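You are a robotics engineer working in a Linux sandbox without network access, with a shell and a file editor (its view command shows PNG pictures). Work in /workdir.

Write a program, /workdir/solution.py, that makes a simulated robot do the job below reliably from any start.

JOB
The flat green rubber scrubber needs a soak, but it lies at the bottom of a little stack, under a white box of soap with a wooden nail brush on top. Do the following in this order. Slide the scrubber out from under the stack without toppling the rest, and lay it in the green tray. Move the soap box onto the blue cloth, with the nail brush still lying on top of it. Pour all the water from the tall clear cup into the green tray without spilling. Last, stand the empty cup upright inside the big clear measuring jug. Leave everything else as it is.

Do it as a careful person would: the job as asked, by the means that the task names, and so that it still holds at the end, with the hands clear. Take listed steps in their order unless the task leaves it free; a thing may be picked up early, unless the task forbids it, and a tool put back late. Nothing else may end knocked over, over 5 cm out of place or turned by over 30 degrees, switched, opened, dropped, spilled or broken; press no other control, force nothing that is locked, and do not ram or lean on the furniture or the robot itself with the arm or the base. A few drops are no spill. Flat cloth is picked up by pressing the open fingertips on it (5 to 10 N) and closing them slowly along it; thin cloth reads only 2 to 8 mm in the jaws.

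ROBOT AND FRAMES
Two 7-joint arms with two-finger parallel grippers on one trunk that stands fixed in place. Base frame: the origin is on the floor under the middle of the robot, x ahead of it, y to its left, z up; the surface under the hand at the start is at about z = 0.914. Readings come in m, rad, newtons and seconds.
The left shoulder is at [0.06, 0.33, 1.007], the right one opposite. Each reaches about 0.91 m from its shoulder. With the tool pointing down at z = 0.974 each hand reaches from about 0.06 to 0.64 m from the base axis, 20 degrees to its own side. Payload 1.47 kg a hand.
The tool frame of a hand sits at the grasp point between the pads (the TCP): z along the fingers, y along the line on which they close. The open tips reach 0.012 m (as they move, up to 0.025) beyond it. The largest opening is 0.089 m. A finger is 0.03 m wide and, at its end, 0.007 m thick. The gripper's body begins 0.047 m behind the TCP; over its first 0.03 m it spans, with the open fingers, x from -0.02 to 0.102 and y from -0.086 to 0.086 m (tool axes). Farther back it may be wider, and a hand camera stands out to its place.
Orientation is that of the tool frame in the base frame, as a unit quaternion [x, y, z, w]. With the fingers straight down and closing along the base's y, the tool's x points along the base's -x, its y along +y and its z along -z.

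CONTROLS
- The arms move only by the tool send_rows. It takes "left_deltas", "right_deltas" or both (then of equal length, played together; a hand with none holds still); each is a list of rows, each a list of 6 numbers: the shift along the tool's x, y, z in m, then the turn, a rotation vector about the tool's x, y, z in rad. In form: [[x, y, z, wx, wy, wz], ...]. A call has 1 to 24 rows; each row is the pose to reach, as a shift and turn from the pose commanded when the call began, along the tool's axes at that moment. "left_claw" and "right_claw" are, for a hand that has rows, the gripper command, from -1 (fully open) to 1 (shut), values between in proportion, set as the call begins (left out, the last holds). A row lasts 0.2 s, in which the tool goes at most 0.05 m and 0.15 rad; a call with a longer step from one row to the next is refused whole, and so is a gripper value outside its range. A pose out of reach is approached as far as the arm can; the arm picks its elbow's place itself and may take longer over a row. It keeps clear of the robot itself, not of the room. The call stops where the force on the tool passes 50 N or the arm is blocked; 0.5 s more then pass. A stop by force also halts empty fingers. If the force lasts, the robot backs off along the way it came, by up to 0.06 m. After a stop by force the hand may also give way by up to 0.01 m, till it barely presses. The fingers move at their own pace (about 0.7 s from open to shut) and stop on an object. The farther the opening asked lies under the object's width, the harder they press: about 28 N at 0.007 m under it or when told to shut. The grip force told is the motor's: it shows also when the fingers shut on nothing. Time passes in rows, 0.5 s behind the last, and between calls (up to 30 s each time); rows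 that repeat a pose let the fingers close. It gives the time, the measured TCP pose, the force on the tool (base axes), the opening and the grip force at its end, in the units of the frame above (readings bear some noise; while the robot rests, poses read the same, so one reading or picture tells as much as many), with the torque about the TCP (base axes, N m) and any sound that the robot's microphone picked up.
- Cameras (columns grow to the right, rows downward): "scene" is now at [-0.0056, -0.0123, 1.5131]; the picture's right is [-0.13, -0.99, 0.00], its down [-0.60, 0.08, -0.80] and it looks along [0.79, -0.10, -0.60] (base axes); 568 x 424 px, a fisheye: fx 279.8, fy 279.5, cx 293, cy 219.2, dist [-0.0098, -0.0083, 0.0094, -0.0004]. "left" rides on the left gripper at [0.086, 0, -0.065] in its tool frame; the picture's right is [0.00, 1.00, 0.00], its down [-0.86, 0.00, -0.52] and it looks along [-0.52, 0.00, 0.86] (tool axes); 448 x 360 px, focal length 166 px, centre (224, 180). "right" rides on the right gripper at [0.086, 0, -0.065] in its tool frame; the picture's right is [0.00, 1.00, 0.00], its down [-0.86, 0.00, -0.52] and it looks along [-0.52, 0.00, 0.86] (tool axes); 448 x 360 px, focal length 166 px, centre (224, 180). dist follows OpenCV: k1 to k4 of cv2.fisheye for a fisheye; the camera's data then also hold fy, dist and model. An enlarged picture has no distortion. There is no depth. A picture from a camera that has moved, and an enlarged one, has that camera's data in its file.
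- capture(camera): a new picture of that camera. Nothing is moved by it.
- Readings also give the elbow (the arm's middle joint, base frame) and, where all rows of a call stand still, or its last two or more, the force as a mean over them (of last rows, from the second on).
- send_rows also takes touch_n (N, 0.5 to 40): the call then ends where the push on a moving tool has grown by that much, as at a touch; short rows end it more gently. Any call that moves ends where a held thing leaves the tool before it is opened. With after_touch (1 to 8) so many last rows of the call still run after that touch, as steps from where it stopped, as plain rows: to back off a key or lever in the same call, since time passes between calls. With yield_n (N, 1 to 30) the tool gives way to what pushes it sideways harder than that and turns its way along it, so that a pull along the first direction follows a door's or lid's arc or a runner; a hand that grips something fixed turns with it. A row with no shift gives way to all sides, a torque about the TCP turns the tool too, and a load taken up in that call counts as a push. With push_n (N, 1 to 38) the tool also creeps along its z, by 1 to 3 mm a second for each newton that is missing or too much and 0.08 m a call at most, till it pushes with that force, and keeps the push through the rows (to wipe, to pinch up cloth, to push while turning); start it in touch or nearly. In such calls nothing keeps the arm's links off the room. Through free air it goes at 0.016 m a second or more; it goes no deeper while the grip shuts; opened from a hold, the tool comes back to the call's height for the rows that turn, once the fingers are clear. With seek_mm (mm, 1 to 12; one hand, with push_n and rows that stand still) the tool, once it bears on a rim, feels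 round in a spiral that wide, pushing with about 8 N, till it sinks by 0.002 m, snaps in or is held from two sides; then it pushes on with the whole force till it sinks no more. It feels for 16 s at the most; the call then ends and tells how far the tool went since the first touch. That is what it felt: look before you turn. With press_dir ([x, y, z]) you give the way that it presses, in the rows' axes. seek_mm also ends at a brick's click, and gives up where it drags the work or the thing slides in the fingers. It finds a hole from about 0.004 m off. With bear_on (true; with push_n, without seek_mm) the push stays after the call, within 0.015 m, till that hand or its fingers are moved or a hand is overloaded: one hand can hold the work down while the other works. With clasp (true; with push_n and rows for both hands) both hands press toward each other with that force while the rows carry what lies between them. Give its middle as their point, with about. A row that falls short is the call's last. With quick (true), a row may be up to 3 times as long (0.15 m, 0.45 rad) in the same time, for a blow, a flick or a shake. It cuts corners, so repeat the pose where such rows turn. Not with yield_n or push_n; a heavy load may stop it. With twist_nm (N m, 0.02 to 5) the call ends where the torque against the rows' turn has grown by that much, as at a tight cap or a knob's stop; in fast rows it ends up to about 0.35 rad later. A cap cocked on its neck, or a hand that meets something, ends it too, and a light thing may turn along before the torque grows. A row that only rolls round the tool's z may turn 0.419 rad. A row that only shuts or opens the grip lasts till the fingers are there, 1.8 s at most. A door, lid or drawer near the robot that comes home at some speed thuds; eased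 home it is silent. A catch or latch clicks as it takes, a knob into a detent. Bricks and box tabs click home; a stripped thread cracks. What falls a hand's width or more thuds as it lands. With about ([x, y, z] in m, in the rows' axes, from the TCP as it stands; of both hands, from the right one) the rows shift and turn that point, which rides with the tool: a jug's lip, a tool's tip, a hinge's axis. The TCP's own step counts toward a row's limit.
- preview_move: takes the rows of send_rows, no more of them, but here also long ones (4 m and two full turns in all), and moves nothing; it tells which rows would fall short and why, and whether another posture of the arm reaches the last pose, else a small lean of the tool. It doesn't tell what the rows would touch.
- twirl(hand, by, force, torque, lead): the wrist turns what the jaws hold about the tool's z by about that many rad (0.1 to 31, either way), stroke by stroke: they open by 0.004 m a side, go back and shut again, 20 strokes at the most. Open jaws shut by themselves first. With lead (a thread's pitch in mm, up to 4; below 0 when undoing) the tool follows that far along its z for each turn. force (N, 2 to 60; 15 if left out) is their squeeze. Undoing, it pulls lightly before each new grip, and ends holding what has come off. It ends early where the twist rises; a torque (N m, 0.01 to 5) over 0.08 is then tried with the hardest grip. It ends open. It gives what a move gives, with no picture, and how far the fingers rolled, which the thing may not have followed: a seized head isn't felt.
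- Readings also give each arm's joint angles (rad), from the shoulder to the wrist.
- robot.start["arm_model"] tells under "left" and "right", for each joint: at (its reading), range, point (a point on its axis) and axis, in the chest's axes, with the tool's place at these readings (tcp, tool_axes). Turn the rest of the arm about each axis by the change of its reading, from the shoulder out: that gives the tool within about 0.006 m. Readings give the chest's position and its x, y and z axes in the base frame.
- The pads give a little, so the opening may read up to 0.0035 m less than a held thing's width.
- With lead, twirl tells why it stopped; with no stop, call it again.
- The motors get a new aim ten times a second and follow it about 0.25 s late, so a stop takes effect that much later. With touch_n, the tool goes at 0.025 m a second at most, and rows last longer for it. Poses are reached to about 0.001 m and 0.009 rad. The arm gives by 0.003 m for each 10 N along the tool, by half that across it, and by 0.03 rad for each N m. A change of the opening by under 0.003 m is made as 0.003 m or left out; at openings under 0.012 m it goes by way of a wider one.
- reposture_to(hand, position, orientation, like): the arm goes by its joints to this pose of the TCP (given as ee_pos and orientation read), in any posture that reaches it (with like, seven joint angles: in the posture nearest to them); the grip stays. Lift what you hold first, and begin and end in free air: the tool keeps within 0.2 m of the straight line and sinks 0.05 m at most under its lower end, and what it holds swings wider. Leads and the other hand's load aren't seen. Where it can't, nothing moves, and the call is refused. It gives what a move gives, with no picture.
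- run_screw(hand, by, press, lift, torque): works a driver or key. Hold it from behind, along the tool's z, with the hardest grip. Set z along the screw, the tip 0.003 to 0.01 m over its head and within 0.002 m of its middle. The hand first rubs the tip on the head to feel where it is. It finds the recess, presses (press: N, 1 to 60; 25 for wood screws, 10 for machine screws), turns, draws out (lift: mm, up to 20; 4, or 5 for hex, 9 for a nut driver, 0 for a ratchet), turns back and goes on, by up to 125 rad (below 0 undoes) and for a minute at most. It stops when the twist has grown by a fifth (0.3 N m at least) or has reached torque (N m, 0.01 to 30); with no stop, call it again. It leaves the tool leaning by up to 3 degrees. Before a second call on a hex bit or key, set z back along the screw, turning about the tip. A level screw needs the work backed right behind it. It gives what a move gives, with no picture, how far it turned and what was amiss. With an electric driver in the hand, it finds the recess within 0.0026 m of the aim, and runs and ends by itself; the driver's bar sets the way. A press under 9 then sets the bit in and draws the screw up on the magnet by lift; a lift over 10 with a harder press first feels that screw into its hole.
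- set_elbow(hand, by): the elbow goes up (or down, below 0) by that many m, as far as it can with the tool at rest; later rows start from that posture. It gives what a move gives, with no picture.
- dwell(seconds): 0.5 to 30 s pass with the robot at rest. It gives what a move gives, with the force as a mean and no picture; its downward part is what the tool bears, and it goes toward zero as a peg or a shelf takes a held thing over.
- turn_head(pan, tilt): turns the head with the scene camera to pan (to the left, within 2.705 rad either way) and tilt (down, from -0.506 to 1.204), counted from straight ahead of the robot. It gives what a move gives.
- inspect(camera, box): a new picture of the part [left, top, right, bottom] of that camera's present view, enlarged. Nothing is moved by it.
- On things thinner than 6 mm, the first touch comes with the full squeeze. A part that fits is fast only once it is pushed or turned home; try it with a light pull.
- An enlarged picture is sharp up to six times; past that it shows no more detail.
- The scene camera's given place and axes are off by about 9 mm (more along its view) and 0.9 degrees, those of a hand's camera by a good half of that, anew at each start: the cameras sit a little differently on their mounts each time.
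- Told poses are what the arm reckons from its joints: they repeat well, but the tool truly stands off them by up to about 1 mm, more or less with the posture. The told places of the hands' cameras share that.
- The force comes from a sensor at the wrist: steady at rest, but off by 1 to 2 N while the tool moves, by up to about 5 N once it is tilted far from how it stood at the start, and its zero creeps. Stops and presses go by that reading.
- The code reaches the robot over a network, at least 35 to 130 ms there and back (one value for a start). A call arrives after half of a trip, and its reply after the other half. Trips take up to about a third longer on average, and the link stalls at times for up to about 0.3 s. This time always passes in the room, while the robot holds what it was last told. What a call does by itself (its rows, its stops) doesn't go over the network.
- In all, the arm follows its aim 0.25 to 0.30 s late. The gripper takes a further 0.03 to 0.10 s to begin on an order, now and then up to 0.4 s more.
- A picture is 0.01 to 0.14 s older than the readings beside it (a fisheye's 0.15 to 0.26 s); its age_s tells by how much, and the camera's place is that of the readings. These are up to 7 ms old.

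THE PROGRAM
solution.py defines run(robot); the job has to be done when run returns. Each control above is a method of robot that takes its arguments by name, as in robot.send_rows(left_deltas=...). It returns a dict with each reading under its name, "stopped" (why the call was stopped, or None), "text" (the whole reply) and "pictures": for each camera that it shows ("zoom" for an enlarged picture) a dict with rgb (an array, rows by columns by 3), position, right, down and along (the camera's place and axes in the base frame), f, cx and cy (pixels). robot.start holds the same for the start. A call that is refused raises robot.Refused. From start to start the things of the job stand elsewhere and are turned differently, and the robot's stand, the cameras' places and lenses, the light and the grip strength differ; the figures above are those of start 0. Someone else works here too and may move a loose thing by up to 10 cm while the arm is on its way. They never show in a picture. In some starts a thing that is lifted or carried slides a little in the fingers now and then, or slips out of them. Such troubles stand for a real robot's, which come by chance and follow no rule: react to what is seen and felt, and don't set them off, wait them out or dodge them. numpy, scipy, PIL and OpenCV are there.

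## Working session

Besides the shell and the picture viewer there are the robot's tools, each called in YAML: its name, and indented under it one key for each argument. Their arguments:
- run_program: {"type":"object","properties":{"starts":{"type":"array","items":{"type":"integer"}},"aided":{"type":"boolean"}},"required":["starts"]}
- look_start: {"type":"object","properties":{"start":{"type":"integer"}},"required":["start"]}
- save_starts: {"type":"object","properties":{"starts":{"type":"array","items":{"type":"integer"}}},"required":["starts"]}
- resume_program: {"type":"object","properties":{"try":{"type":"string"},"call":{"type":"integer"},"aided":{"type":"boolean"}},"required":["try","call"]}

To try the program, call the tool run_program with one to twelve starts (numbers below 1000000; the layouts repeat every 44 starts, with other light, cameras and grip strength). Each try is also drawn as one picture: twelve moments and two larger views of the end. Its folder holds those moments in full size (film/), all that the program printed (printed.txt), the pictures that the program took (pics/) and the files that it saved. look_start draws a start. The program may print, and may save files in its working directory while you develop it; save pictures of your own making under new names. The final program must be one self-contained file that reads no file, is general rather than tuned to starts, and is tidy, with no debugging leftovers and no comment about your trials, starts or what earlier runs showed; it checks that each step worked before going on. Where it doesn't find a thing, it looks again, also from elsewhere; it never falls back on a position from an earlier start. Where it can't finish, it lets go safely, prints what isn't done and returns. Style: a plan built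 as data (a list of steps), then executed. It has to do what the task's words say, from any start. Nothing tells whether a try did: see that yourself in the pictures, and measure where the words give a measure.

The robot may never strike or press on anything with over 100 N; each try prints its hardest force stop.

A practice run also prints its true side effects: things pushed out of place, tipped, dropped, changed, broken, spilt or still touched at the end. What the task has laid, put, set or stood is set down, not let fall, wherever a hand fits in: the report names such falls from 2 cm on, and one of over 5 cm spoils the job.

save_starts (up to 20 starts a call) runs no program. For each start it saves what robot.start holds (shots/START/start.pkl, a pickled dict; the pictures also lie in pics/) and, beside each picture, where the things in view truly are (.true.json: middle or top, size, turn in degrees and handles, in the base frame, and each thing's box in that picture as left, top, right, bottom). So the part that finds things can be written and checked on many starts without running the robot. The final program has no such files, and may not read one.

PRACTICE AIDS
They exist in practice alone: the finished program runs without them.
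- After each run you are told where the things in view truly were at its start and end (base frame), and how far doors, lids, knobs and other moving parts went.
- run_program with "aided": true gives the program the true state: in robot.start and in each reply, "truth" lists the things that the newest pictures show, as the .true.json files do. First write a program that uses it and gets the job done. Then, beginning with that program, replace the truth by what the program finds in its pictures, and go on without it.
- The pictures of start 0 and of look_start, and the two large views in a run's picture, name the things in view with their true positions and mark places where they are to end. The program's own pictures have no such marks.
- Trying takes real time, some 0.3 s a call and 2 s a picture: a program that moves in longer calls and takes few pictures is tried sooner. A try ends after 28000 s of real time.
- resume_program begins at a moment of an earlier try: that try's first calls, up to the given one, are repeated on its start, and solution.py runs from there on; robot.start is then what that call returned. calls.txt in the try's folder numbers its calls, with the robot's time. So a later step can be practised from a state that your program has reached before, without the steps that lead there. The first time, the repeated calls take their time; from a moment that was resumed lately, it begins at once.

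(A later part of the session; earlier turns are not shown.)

View /workdir/tmp/m.png

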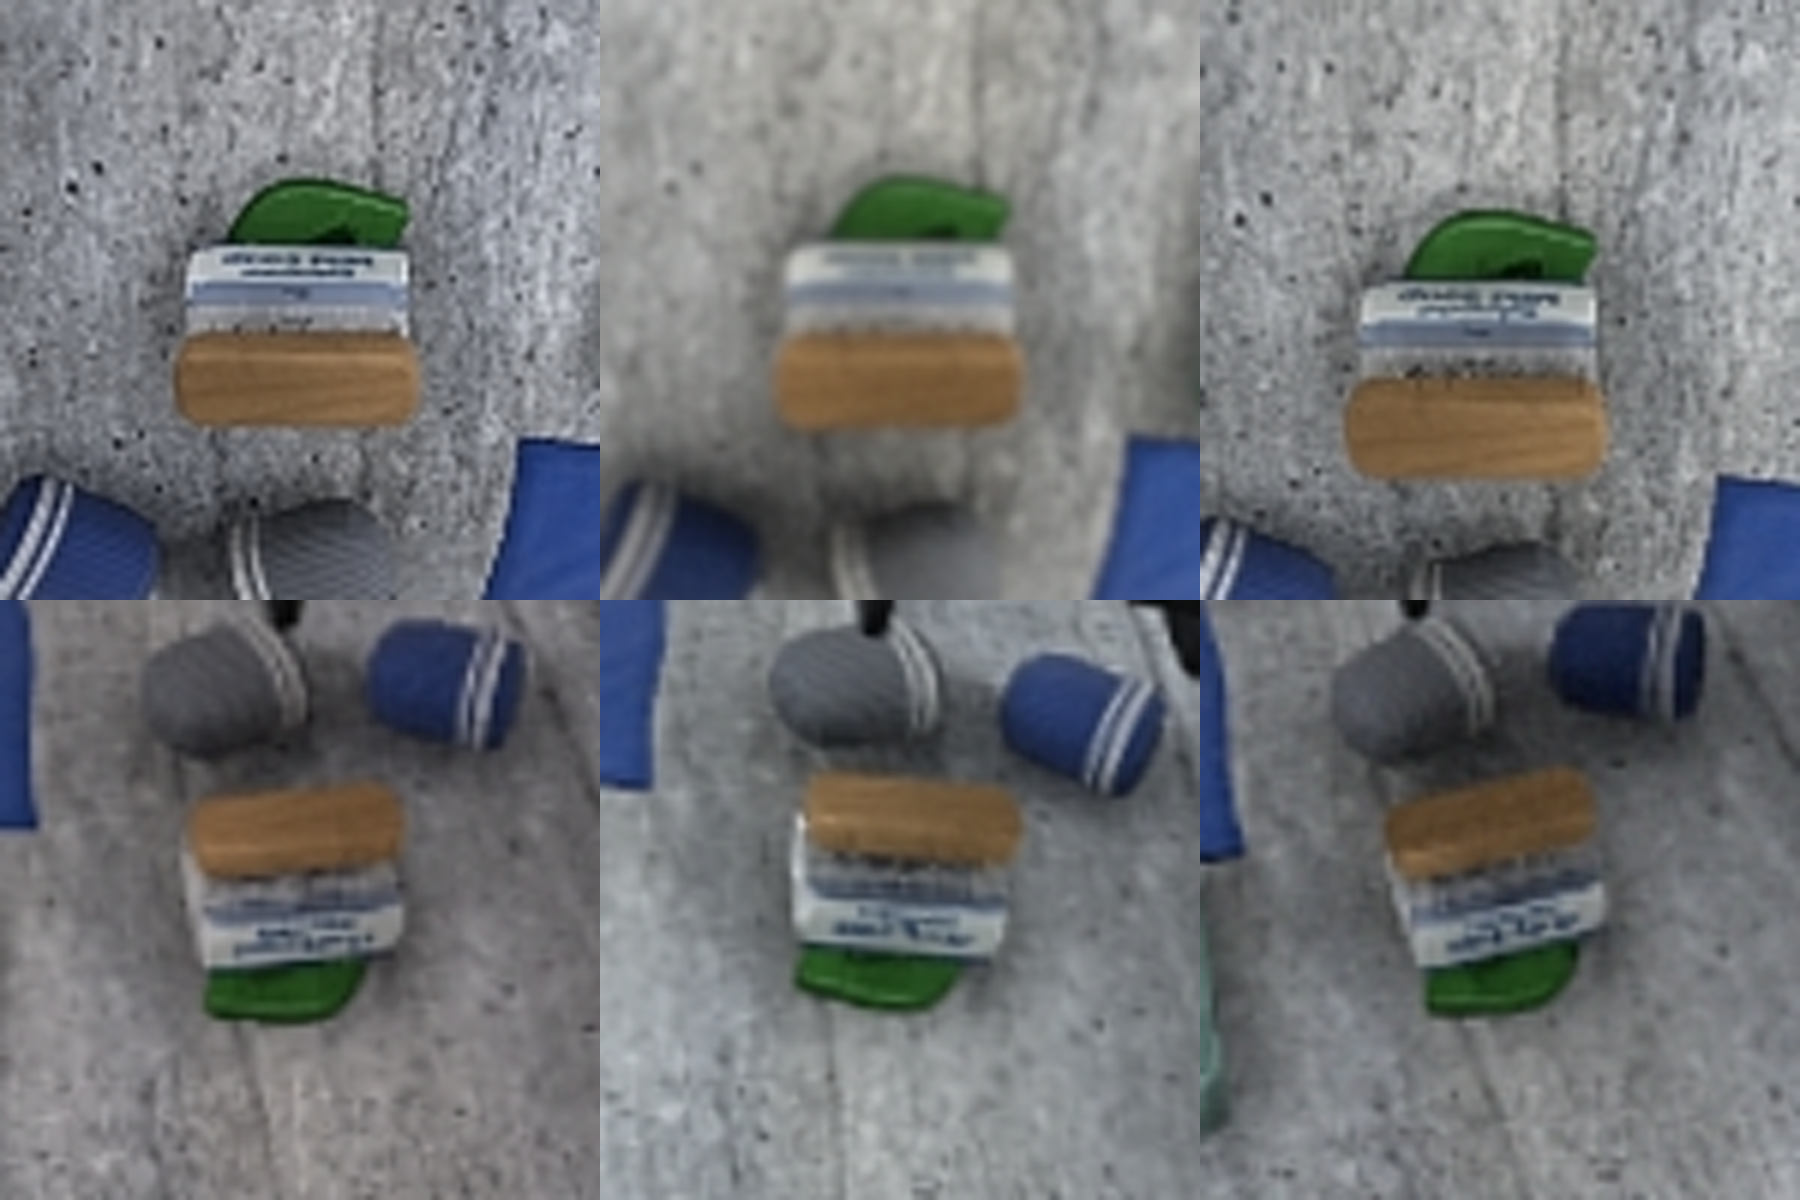

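```bash
cd /workdir; cat > dev/base.py <<'E'
import numpy as np, cv2, pickle, time
from scipy.spatial.transform import Rotation as Rot
def unit(v):
    v=np.asarray(v,float); return v/np.linalg.norm(v)
def frame(z,x):
    z=unit(z); x=np.asarray(x,float); x=unit(x-z*(x@z)); return np.column_stack([x,np.cross(z,x),z])
def tool(heading,pitch,cam_up=True):
    h=np.radians(heading); p=np.radians(pitch)
    f=np.array([np.cos(h),np.sin(h),0.]); u=np.array([0,0,1.])
    z=f*np.cos(p)-u*np.sin(p); x=f*np.sin(p)+u*np.cos(p)
    return frame(z,x if cam_up else -x)
class Bot:
    def __init__(s,robot):
        s.r=robot; s.last=robot.start; s.cmd={}; s.n=0; s.log=[]
        for h in ('left','right'): s.sync(h)
    def pose(s,h): return np.array(s.last[h+'_ee_pos']),Rot.from_quat(s.last[h+'_orientation']).as_matrix()
    def sync(s,h): s.cmd[h]=s.pose(h)
    def took(s,r):
        s.last=r; s.log.append({k:v for k,v in r.items() if k!='pictures'}); return r
    def rows(s,h,p,R,step=0.04,turn=0.12):
        p0,R0=s.cmd[h]; d=R0.T@(np.asarray(p)-p0); w=Rot.from_matrix(R0.T@R).as_rotvec()
        n=int(max(1,np.ceil(np.linalg.norm(d)/step),np.ceil(np.linalg.norm(w)/turn)))
        return [(p0+R0@d*(i/n),R0@Rot.from_rotvec(w*i/n).as_matrix()) for i in range(1,n+1)]
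    def play(s,h,poses,**k):
        for i in range(0,len(poses),24):
            p0,R0=s.cmd[h]; part=poses[i:i+24]
            rows=[list(map(float,np.r_[R0.T@(p-p0),Rot.from_matrix(R0.T@R).as_rotvec()])) for p,R in part]
            r=s.took(s.r.send_rows(**{h+'_deltas':rows},**k))
            s.cmd[h]=part[-1]
            if r['stopped']:
                print('STOP',r['stopped']); s.sync(h); break
        e=np.array(r[h+'_ee_pos'])-poses[-1][0]
        print(h,'t',r['time'],'at',r[h+'_ee_pos'],'err',np.round(e*1000,1),'F',r[h+'_force'],'w',r[h+'_grip_width'],r[h+'_grip_force'],'q',r[h+'_joint angles'])
        if np.linalg.norm(e)>0.01: s.sync(h)
        return r
    def move(s,h,p,R=None,step=0.04,turn=0.12,**k):
        return s.play(h,s.rows(h,p,s.cmd[h][1] if R is None else R,step,turn),**k)
    def grip(s,h,w):
        return s.play(h,[s.cmd[h]],**{h+'_claw':float(np.clip(1-2*w/0.089,-1,1))})
    def repost(s,h,p,R,like=None):
        k={} if like is None else {'like':[float(v) for v in like]}
        r=s.took(s.r.reposture_to(hand=h,position=[float(v) for v in p],orientation=[float(v) for v in Rot.from_matrix(R).as_quat()],**k))
        s.sync(h); print('repost',h,r['stopped'],r['time'],r[h+'_ee_pos'],r[h+'_joint angles']); return r
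    def keep(s,name,pic,r):
        pickle.dump({'pic':pic,'r':{k:v for k,v in r.items() if k!='pictures'}},open(f'{name}.pkl','wb'))
        cv2.imwrite(f'{name}.png',np.asarray(pic['rgb'])[...,::-1]); return pic
    def shot(s,cam,name):
        r=s.took(s.r.capture(camera=cam)); return s.keep(name,r['pictures'][cam],r)
    def zoom(s,cam,box,name):
        r=s.took(s.r.inspect(camera=cam,box=[int(round(v)) for v in box])); return s.keep(name,r['pictures']['zoom'],r)
    def cam_px(s,h,P):
        p,R=s.pose(h); c=p+R@[0.086,0,-0.065]; d=R.T@(np.asarray(P)-c)
        z=d@[-0.519,0,0.855]; return np.array([224+166.4*d[1]/z,180+166.4*(d@[-0.855,0,-0.519])/z]),z
    def zoom_at(s,h,P,half,name):
        c,z=s.cam_px(h,P); k=166.4*half/z
        b=[max(0,c[0]-k),max(0,c[1]-k*.8),min(448,c[0]+k),min(360,c[1]+k*.8)]
        return s.zoom(h,b,name)
def truth(r,name,key='centre'):
    t=r['truth']
    if isinstance(t,dict): t=t.get('things',t)
    for x in t:
        if x['name']==name and key in x: return x
E
cat > dev/x1.py <<'E'
def run(robot):
    b=Bot(robot)
    print(type(robot.start['truth']), str(robot.start['truth'])[:300])
    box=np.array([0.509,-0.155,0.944]); cup=np.array([0.511,0.435,0.987]); jug=np.array([0.486,-0.468,0.986])
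    D=tool(180,90)
    r=b.move('right',[0.40,-0.155,1.06],D)
    print(r['text']); print({k:(v if k!='pictures' else list(v)) for k,v in r.items() if k not in('text','truth')})
    b.shot('right','a_stack'); b.zoom_at('right',box,0.09,'a_stack_z')
    b.move('right',[0.53,-0.155,1.06],D); b.zoom_at('right',box,0.09,'b_stack_z')
    b.move('right',[0.58,-0.155,1.06],tool(180,75)); b.zoom_at('right',box,0.09,'c_stack_z')
    b.move('right',[0.5,-0.15,1.2],D)
    b.move('right',[0.45,-0.468,1.2],D); b.shot('right','d_jug'); b.zoom_at('right',jug,0.14,'d_jug_z')
    b.move('right',[0.55,-0.468,1.2],D); b.zoom_at('right',jug,0.14,'e_jug_z')
    b.move('left',[0.35,0.435,1.2],D); b.shot('left','f_cup'); b.zoom_at('left',cup,0.13,'f_cup_z')
    b.move('left',[0.56,0.435,1.2],D); b.zoom_at('left',cup,0.10,'g_cup_z')
    b.move('left',[0.35,0.55,1.25],D); b.move('right',[0.35,-0.55,1.25],D)
    r=b.took(robot.turn_head(pan=0.0,tilt=0.8)); print(r['text'], list(r.get('pictures',{})))
    b.shot('scene','h_scene')
    b.zoom('scene',[60,150,200,260],'h_scene_cup')
    b.zoom('scene',[280,150,400,250],'h_scene_stack')
    b.zoom('scene',[380,130,520,240],'h_scene_jug')
    b.move('right',[0.38,-0.05,1.2],D)
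    b.move('right',[0.40,0.0,1.15],tool(0,90+0,False))
    for w in (0.089,0.062,0.03,0.0):
        b.grip('right',w); b.zoom('scene',[200,40,390,260],'i_grip%d'%(w*1000))
    b.move('right',[0.40,0.0,1.15],tool(-90,90,True)); b.grip('right',0.062); b.zoom('scene',[200,40,390,260],'j_gripside')
    print(robot.preview_move(right_deltas=[[0,0.6,0,0,0,0]])['text'])
E
cat dev/base.py dev/x1.py > solution.py
```

```text
(no output)
```

run_program:
  starts: [0]
  aided: true

```text
start 0: the program crashed; ended at 2 s after 2 calls; force stops 0; side effects: none; picture: runs/002_start0/film.png
truly, at the start (base frame, m): silicone scrubber middle [0.5, -0.149, 0.921], turned -90.0 degrees; peg tray top [0.452, 0.092, 0.918], turned 169.0 degrees; soap box middle [0.509, -0.155, 0.944], turned -90.0 degrees; face cloth middle [0.731, 0.078, 0.917], its own corners [[0.596, 0.216, 0.918], [0.593, -0.046, 0.917], [0.858, -0.054, 0.916], [0.862, 0.209, 0.919]], 100% lying open; tall plastic cup middle [0.511, 0.435, 0.987], turned 37.0 degrees; peg tray middle [0.452, 0.092, 0.934], turned 169.0 degrees; jug top [0.486, -0.468, 0.918], turned -70.0 degrees; nail brush middle [0.509, -0.155, 0.978], turned -90.0 degrees; striped sport socks middle [0.66, -0.15, 0.941]; striped sport socks middle [0.65, -0.27, 0.941]; measuring jug middle [0.491, -0.482, 0.986], turned -70.0 degrees
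truly, at the end (base frame, m): silicone scrubber middle [0.5, -0.149, 0.921], turned -90.0 degrees; peg tray top [0.452, 0.092, 0.918], turned 169.0 degrees; soap box middle [0.509, -0.155, 0.944], turned -90.0 degrees; face cloth middle [0.731, 0.078, 0.917], its own corners [[0.596, 0.216, 0.918], [0.593, -0.046, 0.917], [0.858, -0.054, 0.916], [0.862, 0.209, 0.919]], 100% lying open; tall plastic cup middle [0.511, 0.435, 0.987], turned 37.0 degrees; peg tray middle [0.452, 0.092, 0.934], turned 169.0 degrees; jug top [0.486, -0.468, 0.918], turned -70.0 degrees; nail brush middle [0.509, -0.155, 0.978], turned -90.0 degrees; striped sport socks middle [0.66, -0.15, 0.941]; striped sport socks middle [0.65, -0.27, 0.941]; top drawer middle [0.544, -0.22, 0.769], slid to 0.0 (shut 0.0, open 0.42); measuring jug middle [0.491, -0.482, 0.986], turned -70.0 degrees; worn sponge middle [0.624, -0.505, 0.925]
truly, parts that move: top drawer slides from 0 (shut) to 420 (open) mm: 0 at the start, 0 to 0 on the way, 0 at the end
orce: [0.0, 0.0, 0.0]
left_ft_torque: [0.01, 0.0, 0.0]
left_grip_width: 0.0887
left_grip_force: 0.0
left_joint angles: [0.649, -0.223, 0.059, 1.271, 0.016, 2.093, -2.428]
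left_elbow: [0.047, 0.336, 1.304]
right_ee_pos: [0.3997, -0.1551, 1.0605]
right_orientation: [0.0, 1.0, 0.0, -0.001]
right_force: [0.0, 0.1, -0.1]
right_ft_torque: [-0.03, 0.0, 0.0]
right_grip_width: 0.0887
right_grip_force: 0.0
right_joint angles: [1.042, -0.374, -0.469, 2.1, -0.169, 1.382, -2.508]
right_elbow: [0.048, -0.397, 1.297]
right joints allow a turn about the tool's z of: [5.76, -1.571]
chest position: [0.0001, -0.0001, 1.0071]
chest axes: [[1.0, 0.0, 0.0], [0.0, 1.0, 0.0], [0.0, 0.0, 1.0]]
head pan, tilt: [-0.127, 0.646]
{'stopped': None, 'time': 1.6, 'left_ee_pos': [0.2988, 0.116, 1.296], 'left_orientation': [0.0, 1.0, -0.001, 0.001], 'left_force': [0.0, 0.0, 0.0], 'left_ft_torque': [0.01, 0.0, 0.0], 'left_grip_width': 0.0887, 'left_grip_force': 0.0, 'left_joint angles': [0.649, -0.223, 0.059, 1.271, 0.016, 2.093, -2.428], 'left_elbow': [0.047, 0.336, 1.304], 'right_ee_pos': [0.3997, -0.1551, 1.0605], 'right_orientation': [0.0, 1.0, 0.0, -0.001], 'right_force': [0.0, 0.1, -0.1], 'right_ft_torque': [-0.03, 0.0, 0.0], 'right_grip_width': 0.0887, 'right_grip_force': 0.0, 'right_joint angles': [1.042, -0.374, -0.469, 2.1, -0.169, 1.382, -2.508], 'right_elbow': [0.048, -0.397, 1.297], "right joints allow a turn about the tool's z of": [5.76, -1.571], 'chest position': [0.0001, -0.0001, 1.0071], 'chest axes': [[1.0, 0.0, 0.0], [0.0, 1.0, 0.0], [0.0, 0.0, 1.0]], 'head pan, tilt': [-0.127, 0.646], 'pictures': []}
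Traceback (most recent call last):
  File "solution.py", line 70, in run
    b.shot('right','a_stack'); b.zoom_at('right',box,0.09,'a_stack_z')
                               ~~~~~~~~~^^^^^^^^^^^^^^^^^^^^^^^^^^^^^^
  File "solution.py", line 55, in zoom_at
    c,z=s.cam_px(h,P); k=166.4*half/z
        ~~~~~~~~^^^^^
  File "solution.py", line 52, in cam_px
    p,R=s.pose(h); c=p+R@[0.086,0,-0.065]; d=R.T@(np.asarray(P)-c)
        ~~~~~~^^^
  File "solution.py", line 16, in pose
    def pose(s,h): return np.array(s.last[h+'_ee_pos']),Rot.from_quat(s.last[h+'_orientation']).as_matrix()
                                   ~~~~~~^^^^^^^^^^^^^
KeyError: 'right_ee_pos'
```

```bash
cd /workdir; python3 - <<'E'
s=open('dev/base.py').read()
s=s.replace("s.last=r; s.log","s.last={**s.last,**r}; s.log").replace("'r':{k:v for k,v in r.items()","'r':{k:v for k,v in s.last.items()")
open('dev/base.py','w').write(s)
E
cat dev/base.py dev/x1.py > solution.py; ls -R runs/002_start0 | head -30
```

```text
runs/002_start0:
a_stack.pkl
a_stack.png
calls.txt
film
film.png
pics
printed.txt
solution.py

runs/002_start0/film:
00_0s.png
01_0s.png
02_0s.png
03_0s.png
04_0s.png
05_0s.png
06_2s.png
07_2s.png
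08_2s.png
09_2s.png
10_2s.png
11_2s.png

runs/002_start0/pics:
000_left.json
000_left.png
000_right.json
000_right.png
000_scene.json
```

run_program:
  starts: [0]
  aided: true

```text
start 0: the program ran to its end; ended at 42 s after 39 calls; force stops 0; side effects: none; picture: runs/003_start0/film.png
truly, at the start (base frame, m): silicone scrubber middle [0.5, -0.149, 0.921], turned -90.0 degrees; peg tray top [0.452, 0.092, 0.918], turned 169.0 degrees; soap box middle [0.509, -0.155, 0.944], turned -90.0 degrees; face cloth middle [0.731, 0.078, 0.917], its own corners [[0.596, 0.216, 0.918], [0.593, -0.046, 0.917], [0.858, -0.054, 0.916], [0.862, 0.209, 0.919]], 100% lying open; tall plastic cup middle [0.511, 0.435, 0.987], turned 37.0 degrees; peg tray middle [0.452, 0.092, 0.934], turned 169.0 degrees; jug top [0.486, -0.468, 0.918], turned -70.0 degrees; nail brush middle [0.509, -0.155, 0.978], turned -90.0 degrees; striped sport socks middle [0.66, -0.15, 0.941]; striped sport socks middle [0.65, -0.27, 0.941]; measuring jug middle [0.491, -0.482, 0.986], turned -70.0 degrees
truly, at the end (base frame, m): silicone scrubber middle [0.5, -0.149, 0.921], turned -90.0 degrees; peg tray top [0.452, 0.092, 0.918], turned 169.0 degrees; soap box middle [0.509, -0.155, 0.944], turned -90.0 degrees; face cloth middle [0.731, 0.078, 0.917], its own corners [[0.596, 0.216, 0.918], [0.593, -0.046, 0.917], [0.858, -0.054, 0.916], [0.862, 0.209, 0.919]], 100% lying open; tall plastic cup middle [0.511, 0.435, 0.987], turned 37.0 degrees; peg tray middle [0.452, 0.092, 0.934], turned 169.0 degrees; nail brush middle [0.509, -0.155, 0.978], turned -90.0 degrees; striped sport socks middle [0.66, -0.15, 0.941]; sink stopper middle [0.62, 0.28,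 0.928], turned -90.0 degrees
truly, parts that move: top drawer slides from 0 (shut) to 420 (open) mm: 0 at the start, 0 to 0 on the way, 0 at the end
, -0.747, 2.044, -2.955]
left t 20.6 at [0.3509, 0.5496, 1.2497] err [ 0.9 -0.4 -0.3] F [0.1, 0.0, 0.2] w 0.0887 0.0 q [1.396, -0.892, -0.77, 1.312, -0.862, 2.347, -2.979]
right t 22.6 at [0.35, -0.5501, 1.25] err [ 0.  -0.1  0. ] F [-0.1, -0.1, -0.3] w 0.0887 0.0 q [1.274, -0.808, -0.829, 1.332, -0.764, 2.26, -3.061]
time: 23.8
left_ee_pos: [0.3508, 0.5496, 1.2497]
left_orientation: [0.0, 1.0, 0.0, 0.0]
left_force: [-0.2, 0.4, 0.4]
left_ft_torque: [-0.06, -0.03, 0.0]
left_grip_width: 0.0887
left_grip_force: 0.1
left_joint angles: [1.395, -0.894, -0.768, 1.312, -0.862, 2.347, -2.979]
left_elbow: [0.0599, 0.538, 1.2201]
right_ee_pos: [0.3501, -0.5489, 1.2497]
right_orientation: [0.0, 1.0, 0.0, 0.0]
right_force: [-0.2, 0.2, 0.0]
right_ft_torque: [-0.04, -0.02, -0.01]
right_grip_width: 0.0887
right_grip_force: 0.1
right_joint angles: [1.276, -0.806, -0.829, 1.332, -0.763, 2.262, -3.061]
right_elbow: [0.043, -0.5199, 1.2349]
chest position: [0.0001, -0.0001, 1.0071]
chest axes: [[1.0, 0.0, 0.0], [0.0, 1.0, 0.0], [0.0, 0.0, 1.0]]
head pan, tilt: [0.0, 0.799] []
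right t 28.3 at [0.3801, -0.0509, 1.1999] err [ 0.1 -0.9 -0.1] F [-0.1, 0.2, -0.3] w 0.0887 0.0 q [1.637, -0.127, -0.824, 1.454, -0.094, 1.775, -2.344]
right t 30.1 at [0.4005, -0.0004, 1.1501] err [ 0.5 -0.4  0.1] F [-0.1, 0.0, -0.1] w 0.0887 0.0 q [1.597, 0.044, -0.857, 1.48, 0.033, 1.634, -2.398]
right t 31.0 at [0.4005, -0.0005, 1.1501] err [ 0.5 -0.5  0.1] F [-0.1, 0.0, -0.1] w 0.0887 0.1 q [1.597, 0.044, -0.857, 1.48, 0.033, 1.634, -2.398]
right t 32.4 at [0.4005, -0.0005, 1.1501] err [ 0.5 -0.5  0.1] F [-0.2, -0.1, 0.0] w 0.0619 0.1 q [1.597, 0.044, -0.857, 1.48, 0.033, 1.634, -2.398]
right t 33.8 at [0.4005, -0.0004, 1.1501] err [ 0.5 -0.4  0.1] F [-0.2, 0.0, -0.1] w 0.03 0.2 q [1.597, 0.044, -0.857, 1.48, 0.033, 1.634, -2.398]
right t 35.1 at [0.4005, -0.0005, 1.1501] err [ 0.5 -0.5  0.1] F [0.0, -0.1, -0.1] w 0.0 22.2 q [1.597, 0.044, -0.857, 1.48, 0.033, 1.634, -2.398]
right t 40.4 at [0.4001, -0.0006, 1.1489] err [ 0.1 -0.6 -1.1] F [-0.1, 0.2, -0.1] w 0.0 22.7 q [0.182, 1.403, 2.611, 1.351, -1.609, 2.618, -3.058]
right t 41.9 at [0.4003, -0.0007, 1.1488] err [ 0.3 -0.7 -1.2] F [0.1, 0.1, 0.0] w 0.0619 0.0 q [0.18, 1.401, 2.609, 1.351, -1.606, 2.616, -3.058]
right hand would fall short: row 1 (row 1: the arm would meet the robot's body; short by 0.203 m and 0.0 rad; no clear posture reaches the last pose from here; it does with the tool turned by [-0.017, -0.262, 0.0] rad about the base axes)
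```

```bash
cd /workdir; cat > dev/mont.py <<'E'
import sys,cv2,numpy as np
def mont(files,out='tmp/m.png',cols=3,w=640):
    ims=[]
    for f in files:
        i=cv2.imread(f) if isinstance(f,str) else f
        i=cv2.resize(i,(w,int(i.shape[0]*w/i.shape[1])),interpolation=cv2.INTER_AREA if i.shape[1]>w else cv2.INTER_CUBIC)
        if isinstance(f,str): cv2.putText(i,'/'.join(f.split('/')[-3:]),(3,14),0,0.45,(0,255,255),1)
        ims.append(i)
    rows=[]
    for k in range(0,len(ims),cols):
        r=ims[k:k+cols]; h=max(i.shape[0] for i in r)
        r=[np.pad(i,((0,h-i.shape[0]),(0,0),(0,0))) for i in r]
        while len(r)<cols: r.append(np.zeros_like(r[0]))
        rows.append(np.hstack(r))
    cv2.imwrite(out,np.vstack(rows))
if __name__=='__main__':
    mont(sys.argv[4:],sys.argv[1],int(sys.argv[2]),int(sys.argv[3]))
E
R=runs/003_start0; python3 dev/mont.py tmp/m.png 3 600 $R/a_stack_z.png $R/b_stack_z.png $R/c_stack_z.png $R/d_jug_z.png $R/e_jug_z.png $R/f_cup_z.png $R/g_cup_z.png $R/f_cup.png $R/h_scene.png
python3 dev/mont.py tmp/m2.png 4 450 $R/h_scene_cup.png $R/h_scene_stack.png $R/h_scene_jug.png $R/j_gripside.png $R/i_grip89.png $R/i_grip62.png $R/i_grip30.png $R/i_grip0.png; cat $R/calls.txt | head -12; python3 -c "
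import pickle,glob
for f in sorted(glob.glob('$R/*.pkl')):
    p=pickle.load(open(f,'rb'))['pic']; print(f,p['rgb'].shape,p['f'],p['cx'],p['cy'],p['along'],p.get('age_s'))
"; grep -E '^(left|right) t' $R/printed.txt | head -12
```

```text
1 1.6 s send_rows
2 1.8 s capture
3 1.9 s inspect
4 4.1 s send_rows
5 4.3 s inspect
6 5.5 s send_rows
7 5.6 s inspect
8 8.0 s send_rows
9 11.2 s send_rows
10 11.3 s capture
11 11.5 s inspect
12 12.9 s send_rows
runs/003_start0/a_stack.pkl (360, 448, 3) 166.4 224.0 180.0 [ 5.174e-01 -3.000e-04 -8.557e-01] 0.136
runs/003_start0/a_stack_z.pkl (360, 448, 3) 642.8 224.0 -3.4 [ 0.518  -0.     -0.8553] 0.123
runs/003_start0/b_stack_z.pkl (360, 448, 3) 471.9 224.0 276.4 [ 0.5184 -0.     -0.8552] 0.14
runs/003_start0/c_stack_z.pkl (360, 448, 3) 484.2 224.0 332.7 [ 0.2769  0.0014 -0.9609] 0.125
runs/003_start0/d_jug.pkl (360, 448, 3) 166.4 224.0 180.0 [ 5.175e-01 -6.000e-04 -8.557e-01] 0.12
runs/003_start0/d_jug_z.pkl (360, 448, 3) 481.1 225.4 245.0 [ 5.175e-01 -6.000e-04 -8.557e-01] 0.14
runs/003_start0/e_jug_z.pkl (360, 448, 3) 398.8 225.2 382.4 [ 5.164e-01 -1.000e-04 -8.563e-01] 0.132
runs/003_start0/f_cup.pkl (360, 448, 3) 166.4 224.0 180.0 [ 0.5179 -0.0022 -0.8554] 0.127
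runs/003_start0/f_cup_z.pkl (360, 448, 3) 626.6 222.1 65.2 [ 0.5186 -0.0012 -0.8551] 0.124
runs/003_start0/g_cup_z.pkl (360, 448, 3) 573.6 224.0 429.8 [ 0.5167 -0.0014 -0.8562] 0.124
runs/003_start0/h_scene.pkl (424, 568, 3) 279.8 293.0 219.2 [ 6.972e-01  6.000e-04 -7.169e-01] 0.18
runs/003_start0/h_scene_cup.pkl (568, 568, 3) 706.3 812.0 334.8 [ 6.972e-01  6.000e-04 -7.169e-01] 0.177
runs/003_start0/h_scene_jug.pkl (568, 568, 3) 708.8 -228.5 405.6 [ 6.972e-01  6.000e-04 -7.169e-01] 0.177
runs/003_start0/h_scene_stack.pkl (568, 568, 3) 1235.0 58.5 376.7 [ 6.972e-01  6.000e-04 -7.169e-01] 0.194
runs/003_start0/i_grip0.pkl (568, 568, 3) 600.6 278.0 475.8 [ 6.972e-01  6.000e-04 -7.169e-01] 0.189
runs/003_start0/i_grip30.pkl (568, 568, 3) 600.6 278.0 475.8 [ 6.972e-01  6.000e-04 -7.169e-01] 0.171
runs/003_start0/i_grip62.pkl (568, 568, 3) 600.6 278.0 475.8 [ 6.972e-01  6.000e-04 -7.169e-01] 0.189
runs/003_start0/i_grip89.pkl (568, 568, 3) 600.6 278.0 475.8 [ 6.972e-01  6.000e-04 -7.169e-01] 0.2
runs/003_start0/j_gripside.pkl (568, 568, 3) 600.6 278.0 475.8 [ 6.972e-01  6.000e-04 -7.169e-01] 0.195
right t 1.6 at [0.3997, -0.1551, 1.0605] err [-0.3 -0.1  0.5] F [0.0, 0.1, -0.1] w 0.0887 0.0 q [1.042, -0.374, -0.469, 2.1, -0.169, 1.382, -2.508]
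right t 4.1 at [0.5297, -0.1551, 1.0607] err [-0.3 -0.1  0.7] F [0.2, -0.1, 0.0] w 0.0887 0.0 q [0.965, 0.093, -0.642, 1.684, 0.056, 1.384, -2.827]
right t 5.5 at [0.5795, -0.1552, 1.0623] err [-0.5 -0.2  2.3] F [0.5, -0.2, 0.2] w 0.0887 0.0 q [0.654, 0.607, -0.653, 0.991, 0.389, 1.899, -3.016]
right t 8.0 at [0.5005, -0.1502, 1.1995] err [ 0.5 -0.2 -0.5] F [0.1, 0.2, -0.1] w 0.0887 0.1 q [0.949, 0.134, -0.642, 1.229, 0.082, 1.806, -2.812]
right t 11.2 at [0.4504, -0.4673, 1.2001] err [0.4 0.7 0.1] F [0.0, 0.1, -0.1] w 0.0887 0.0 q [1.285, -0.518, -1.098, 1.464, -0.483, 1.894, -3.06]
right t 12.9 at [0.5509, -0.4671, 1.1996] err [ 0.9  0.9 -0.4] F [0.1, 0.2, -0.2] w 0.0887 0.1 q [2.08, -0.581, -1.681, 0.983, -0.642, 1.998, -3.063]
left t 15.4 at [0.3504, 0.4347, 1.1993] err [ 0.4 -0.3 -0.7] F [-0.3, -0.4, 0.1] w 0.0887 0.0 q [0.871, -0.712, -0.644, 1.77, -0.431, 1.941, -2.955]
left t 17.7 at [0.5596, 0.4356, 1.1997] err [-0.4  0.6 -0.3] F [-0.3, -0.1, -0.4] w 0.0887 0.1 q [2.152, -0.651, -1.567, 0.965, -0.747, 2.044, -2.955]
left t 20.6 at [0.3509, 0.5496, 1.2497] err [ 0.9 -0.4 -0.3] F [0.1, 0.0, 0.2] w 0.0887 0.0 q [1.396, -0.892, -0.77, 1.312, -0.862, 2.347, -2.979]
right t 22.6 at [0.35, -0.5501, 1.25] err [ 0.  -0.1  0. ] F [-0.1, -0.1, -0.3] w 0.0887 0.0 q [1.274, -0.808, -0.829, 1.332, -0.764, 2.26, -3.061]
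right t 28.3 at [0.3801, -0.0509, 1.1999] err [ 0.1 -0.9 -0.1] F [-0.1, 0.2, -0.3] w 0.0887 0.0 q [1.637, -0.127, -0.824, 1.454, -0.094, 1.775, -2.344]
right t 30.1 at [0.4005, -0.0004, 1.1501] err [ 0.5 -0.4  0.1] F [-0.1, 0.0, -0.1] w 0.0887 0.0 q [1.597, 0.044, -0.857, 1.48, 0.033, 1.634, -2.398]
```

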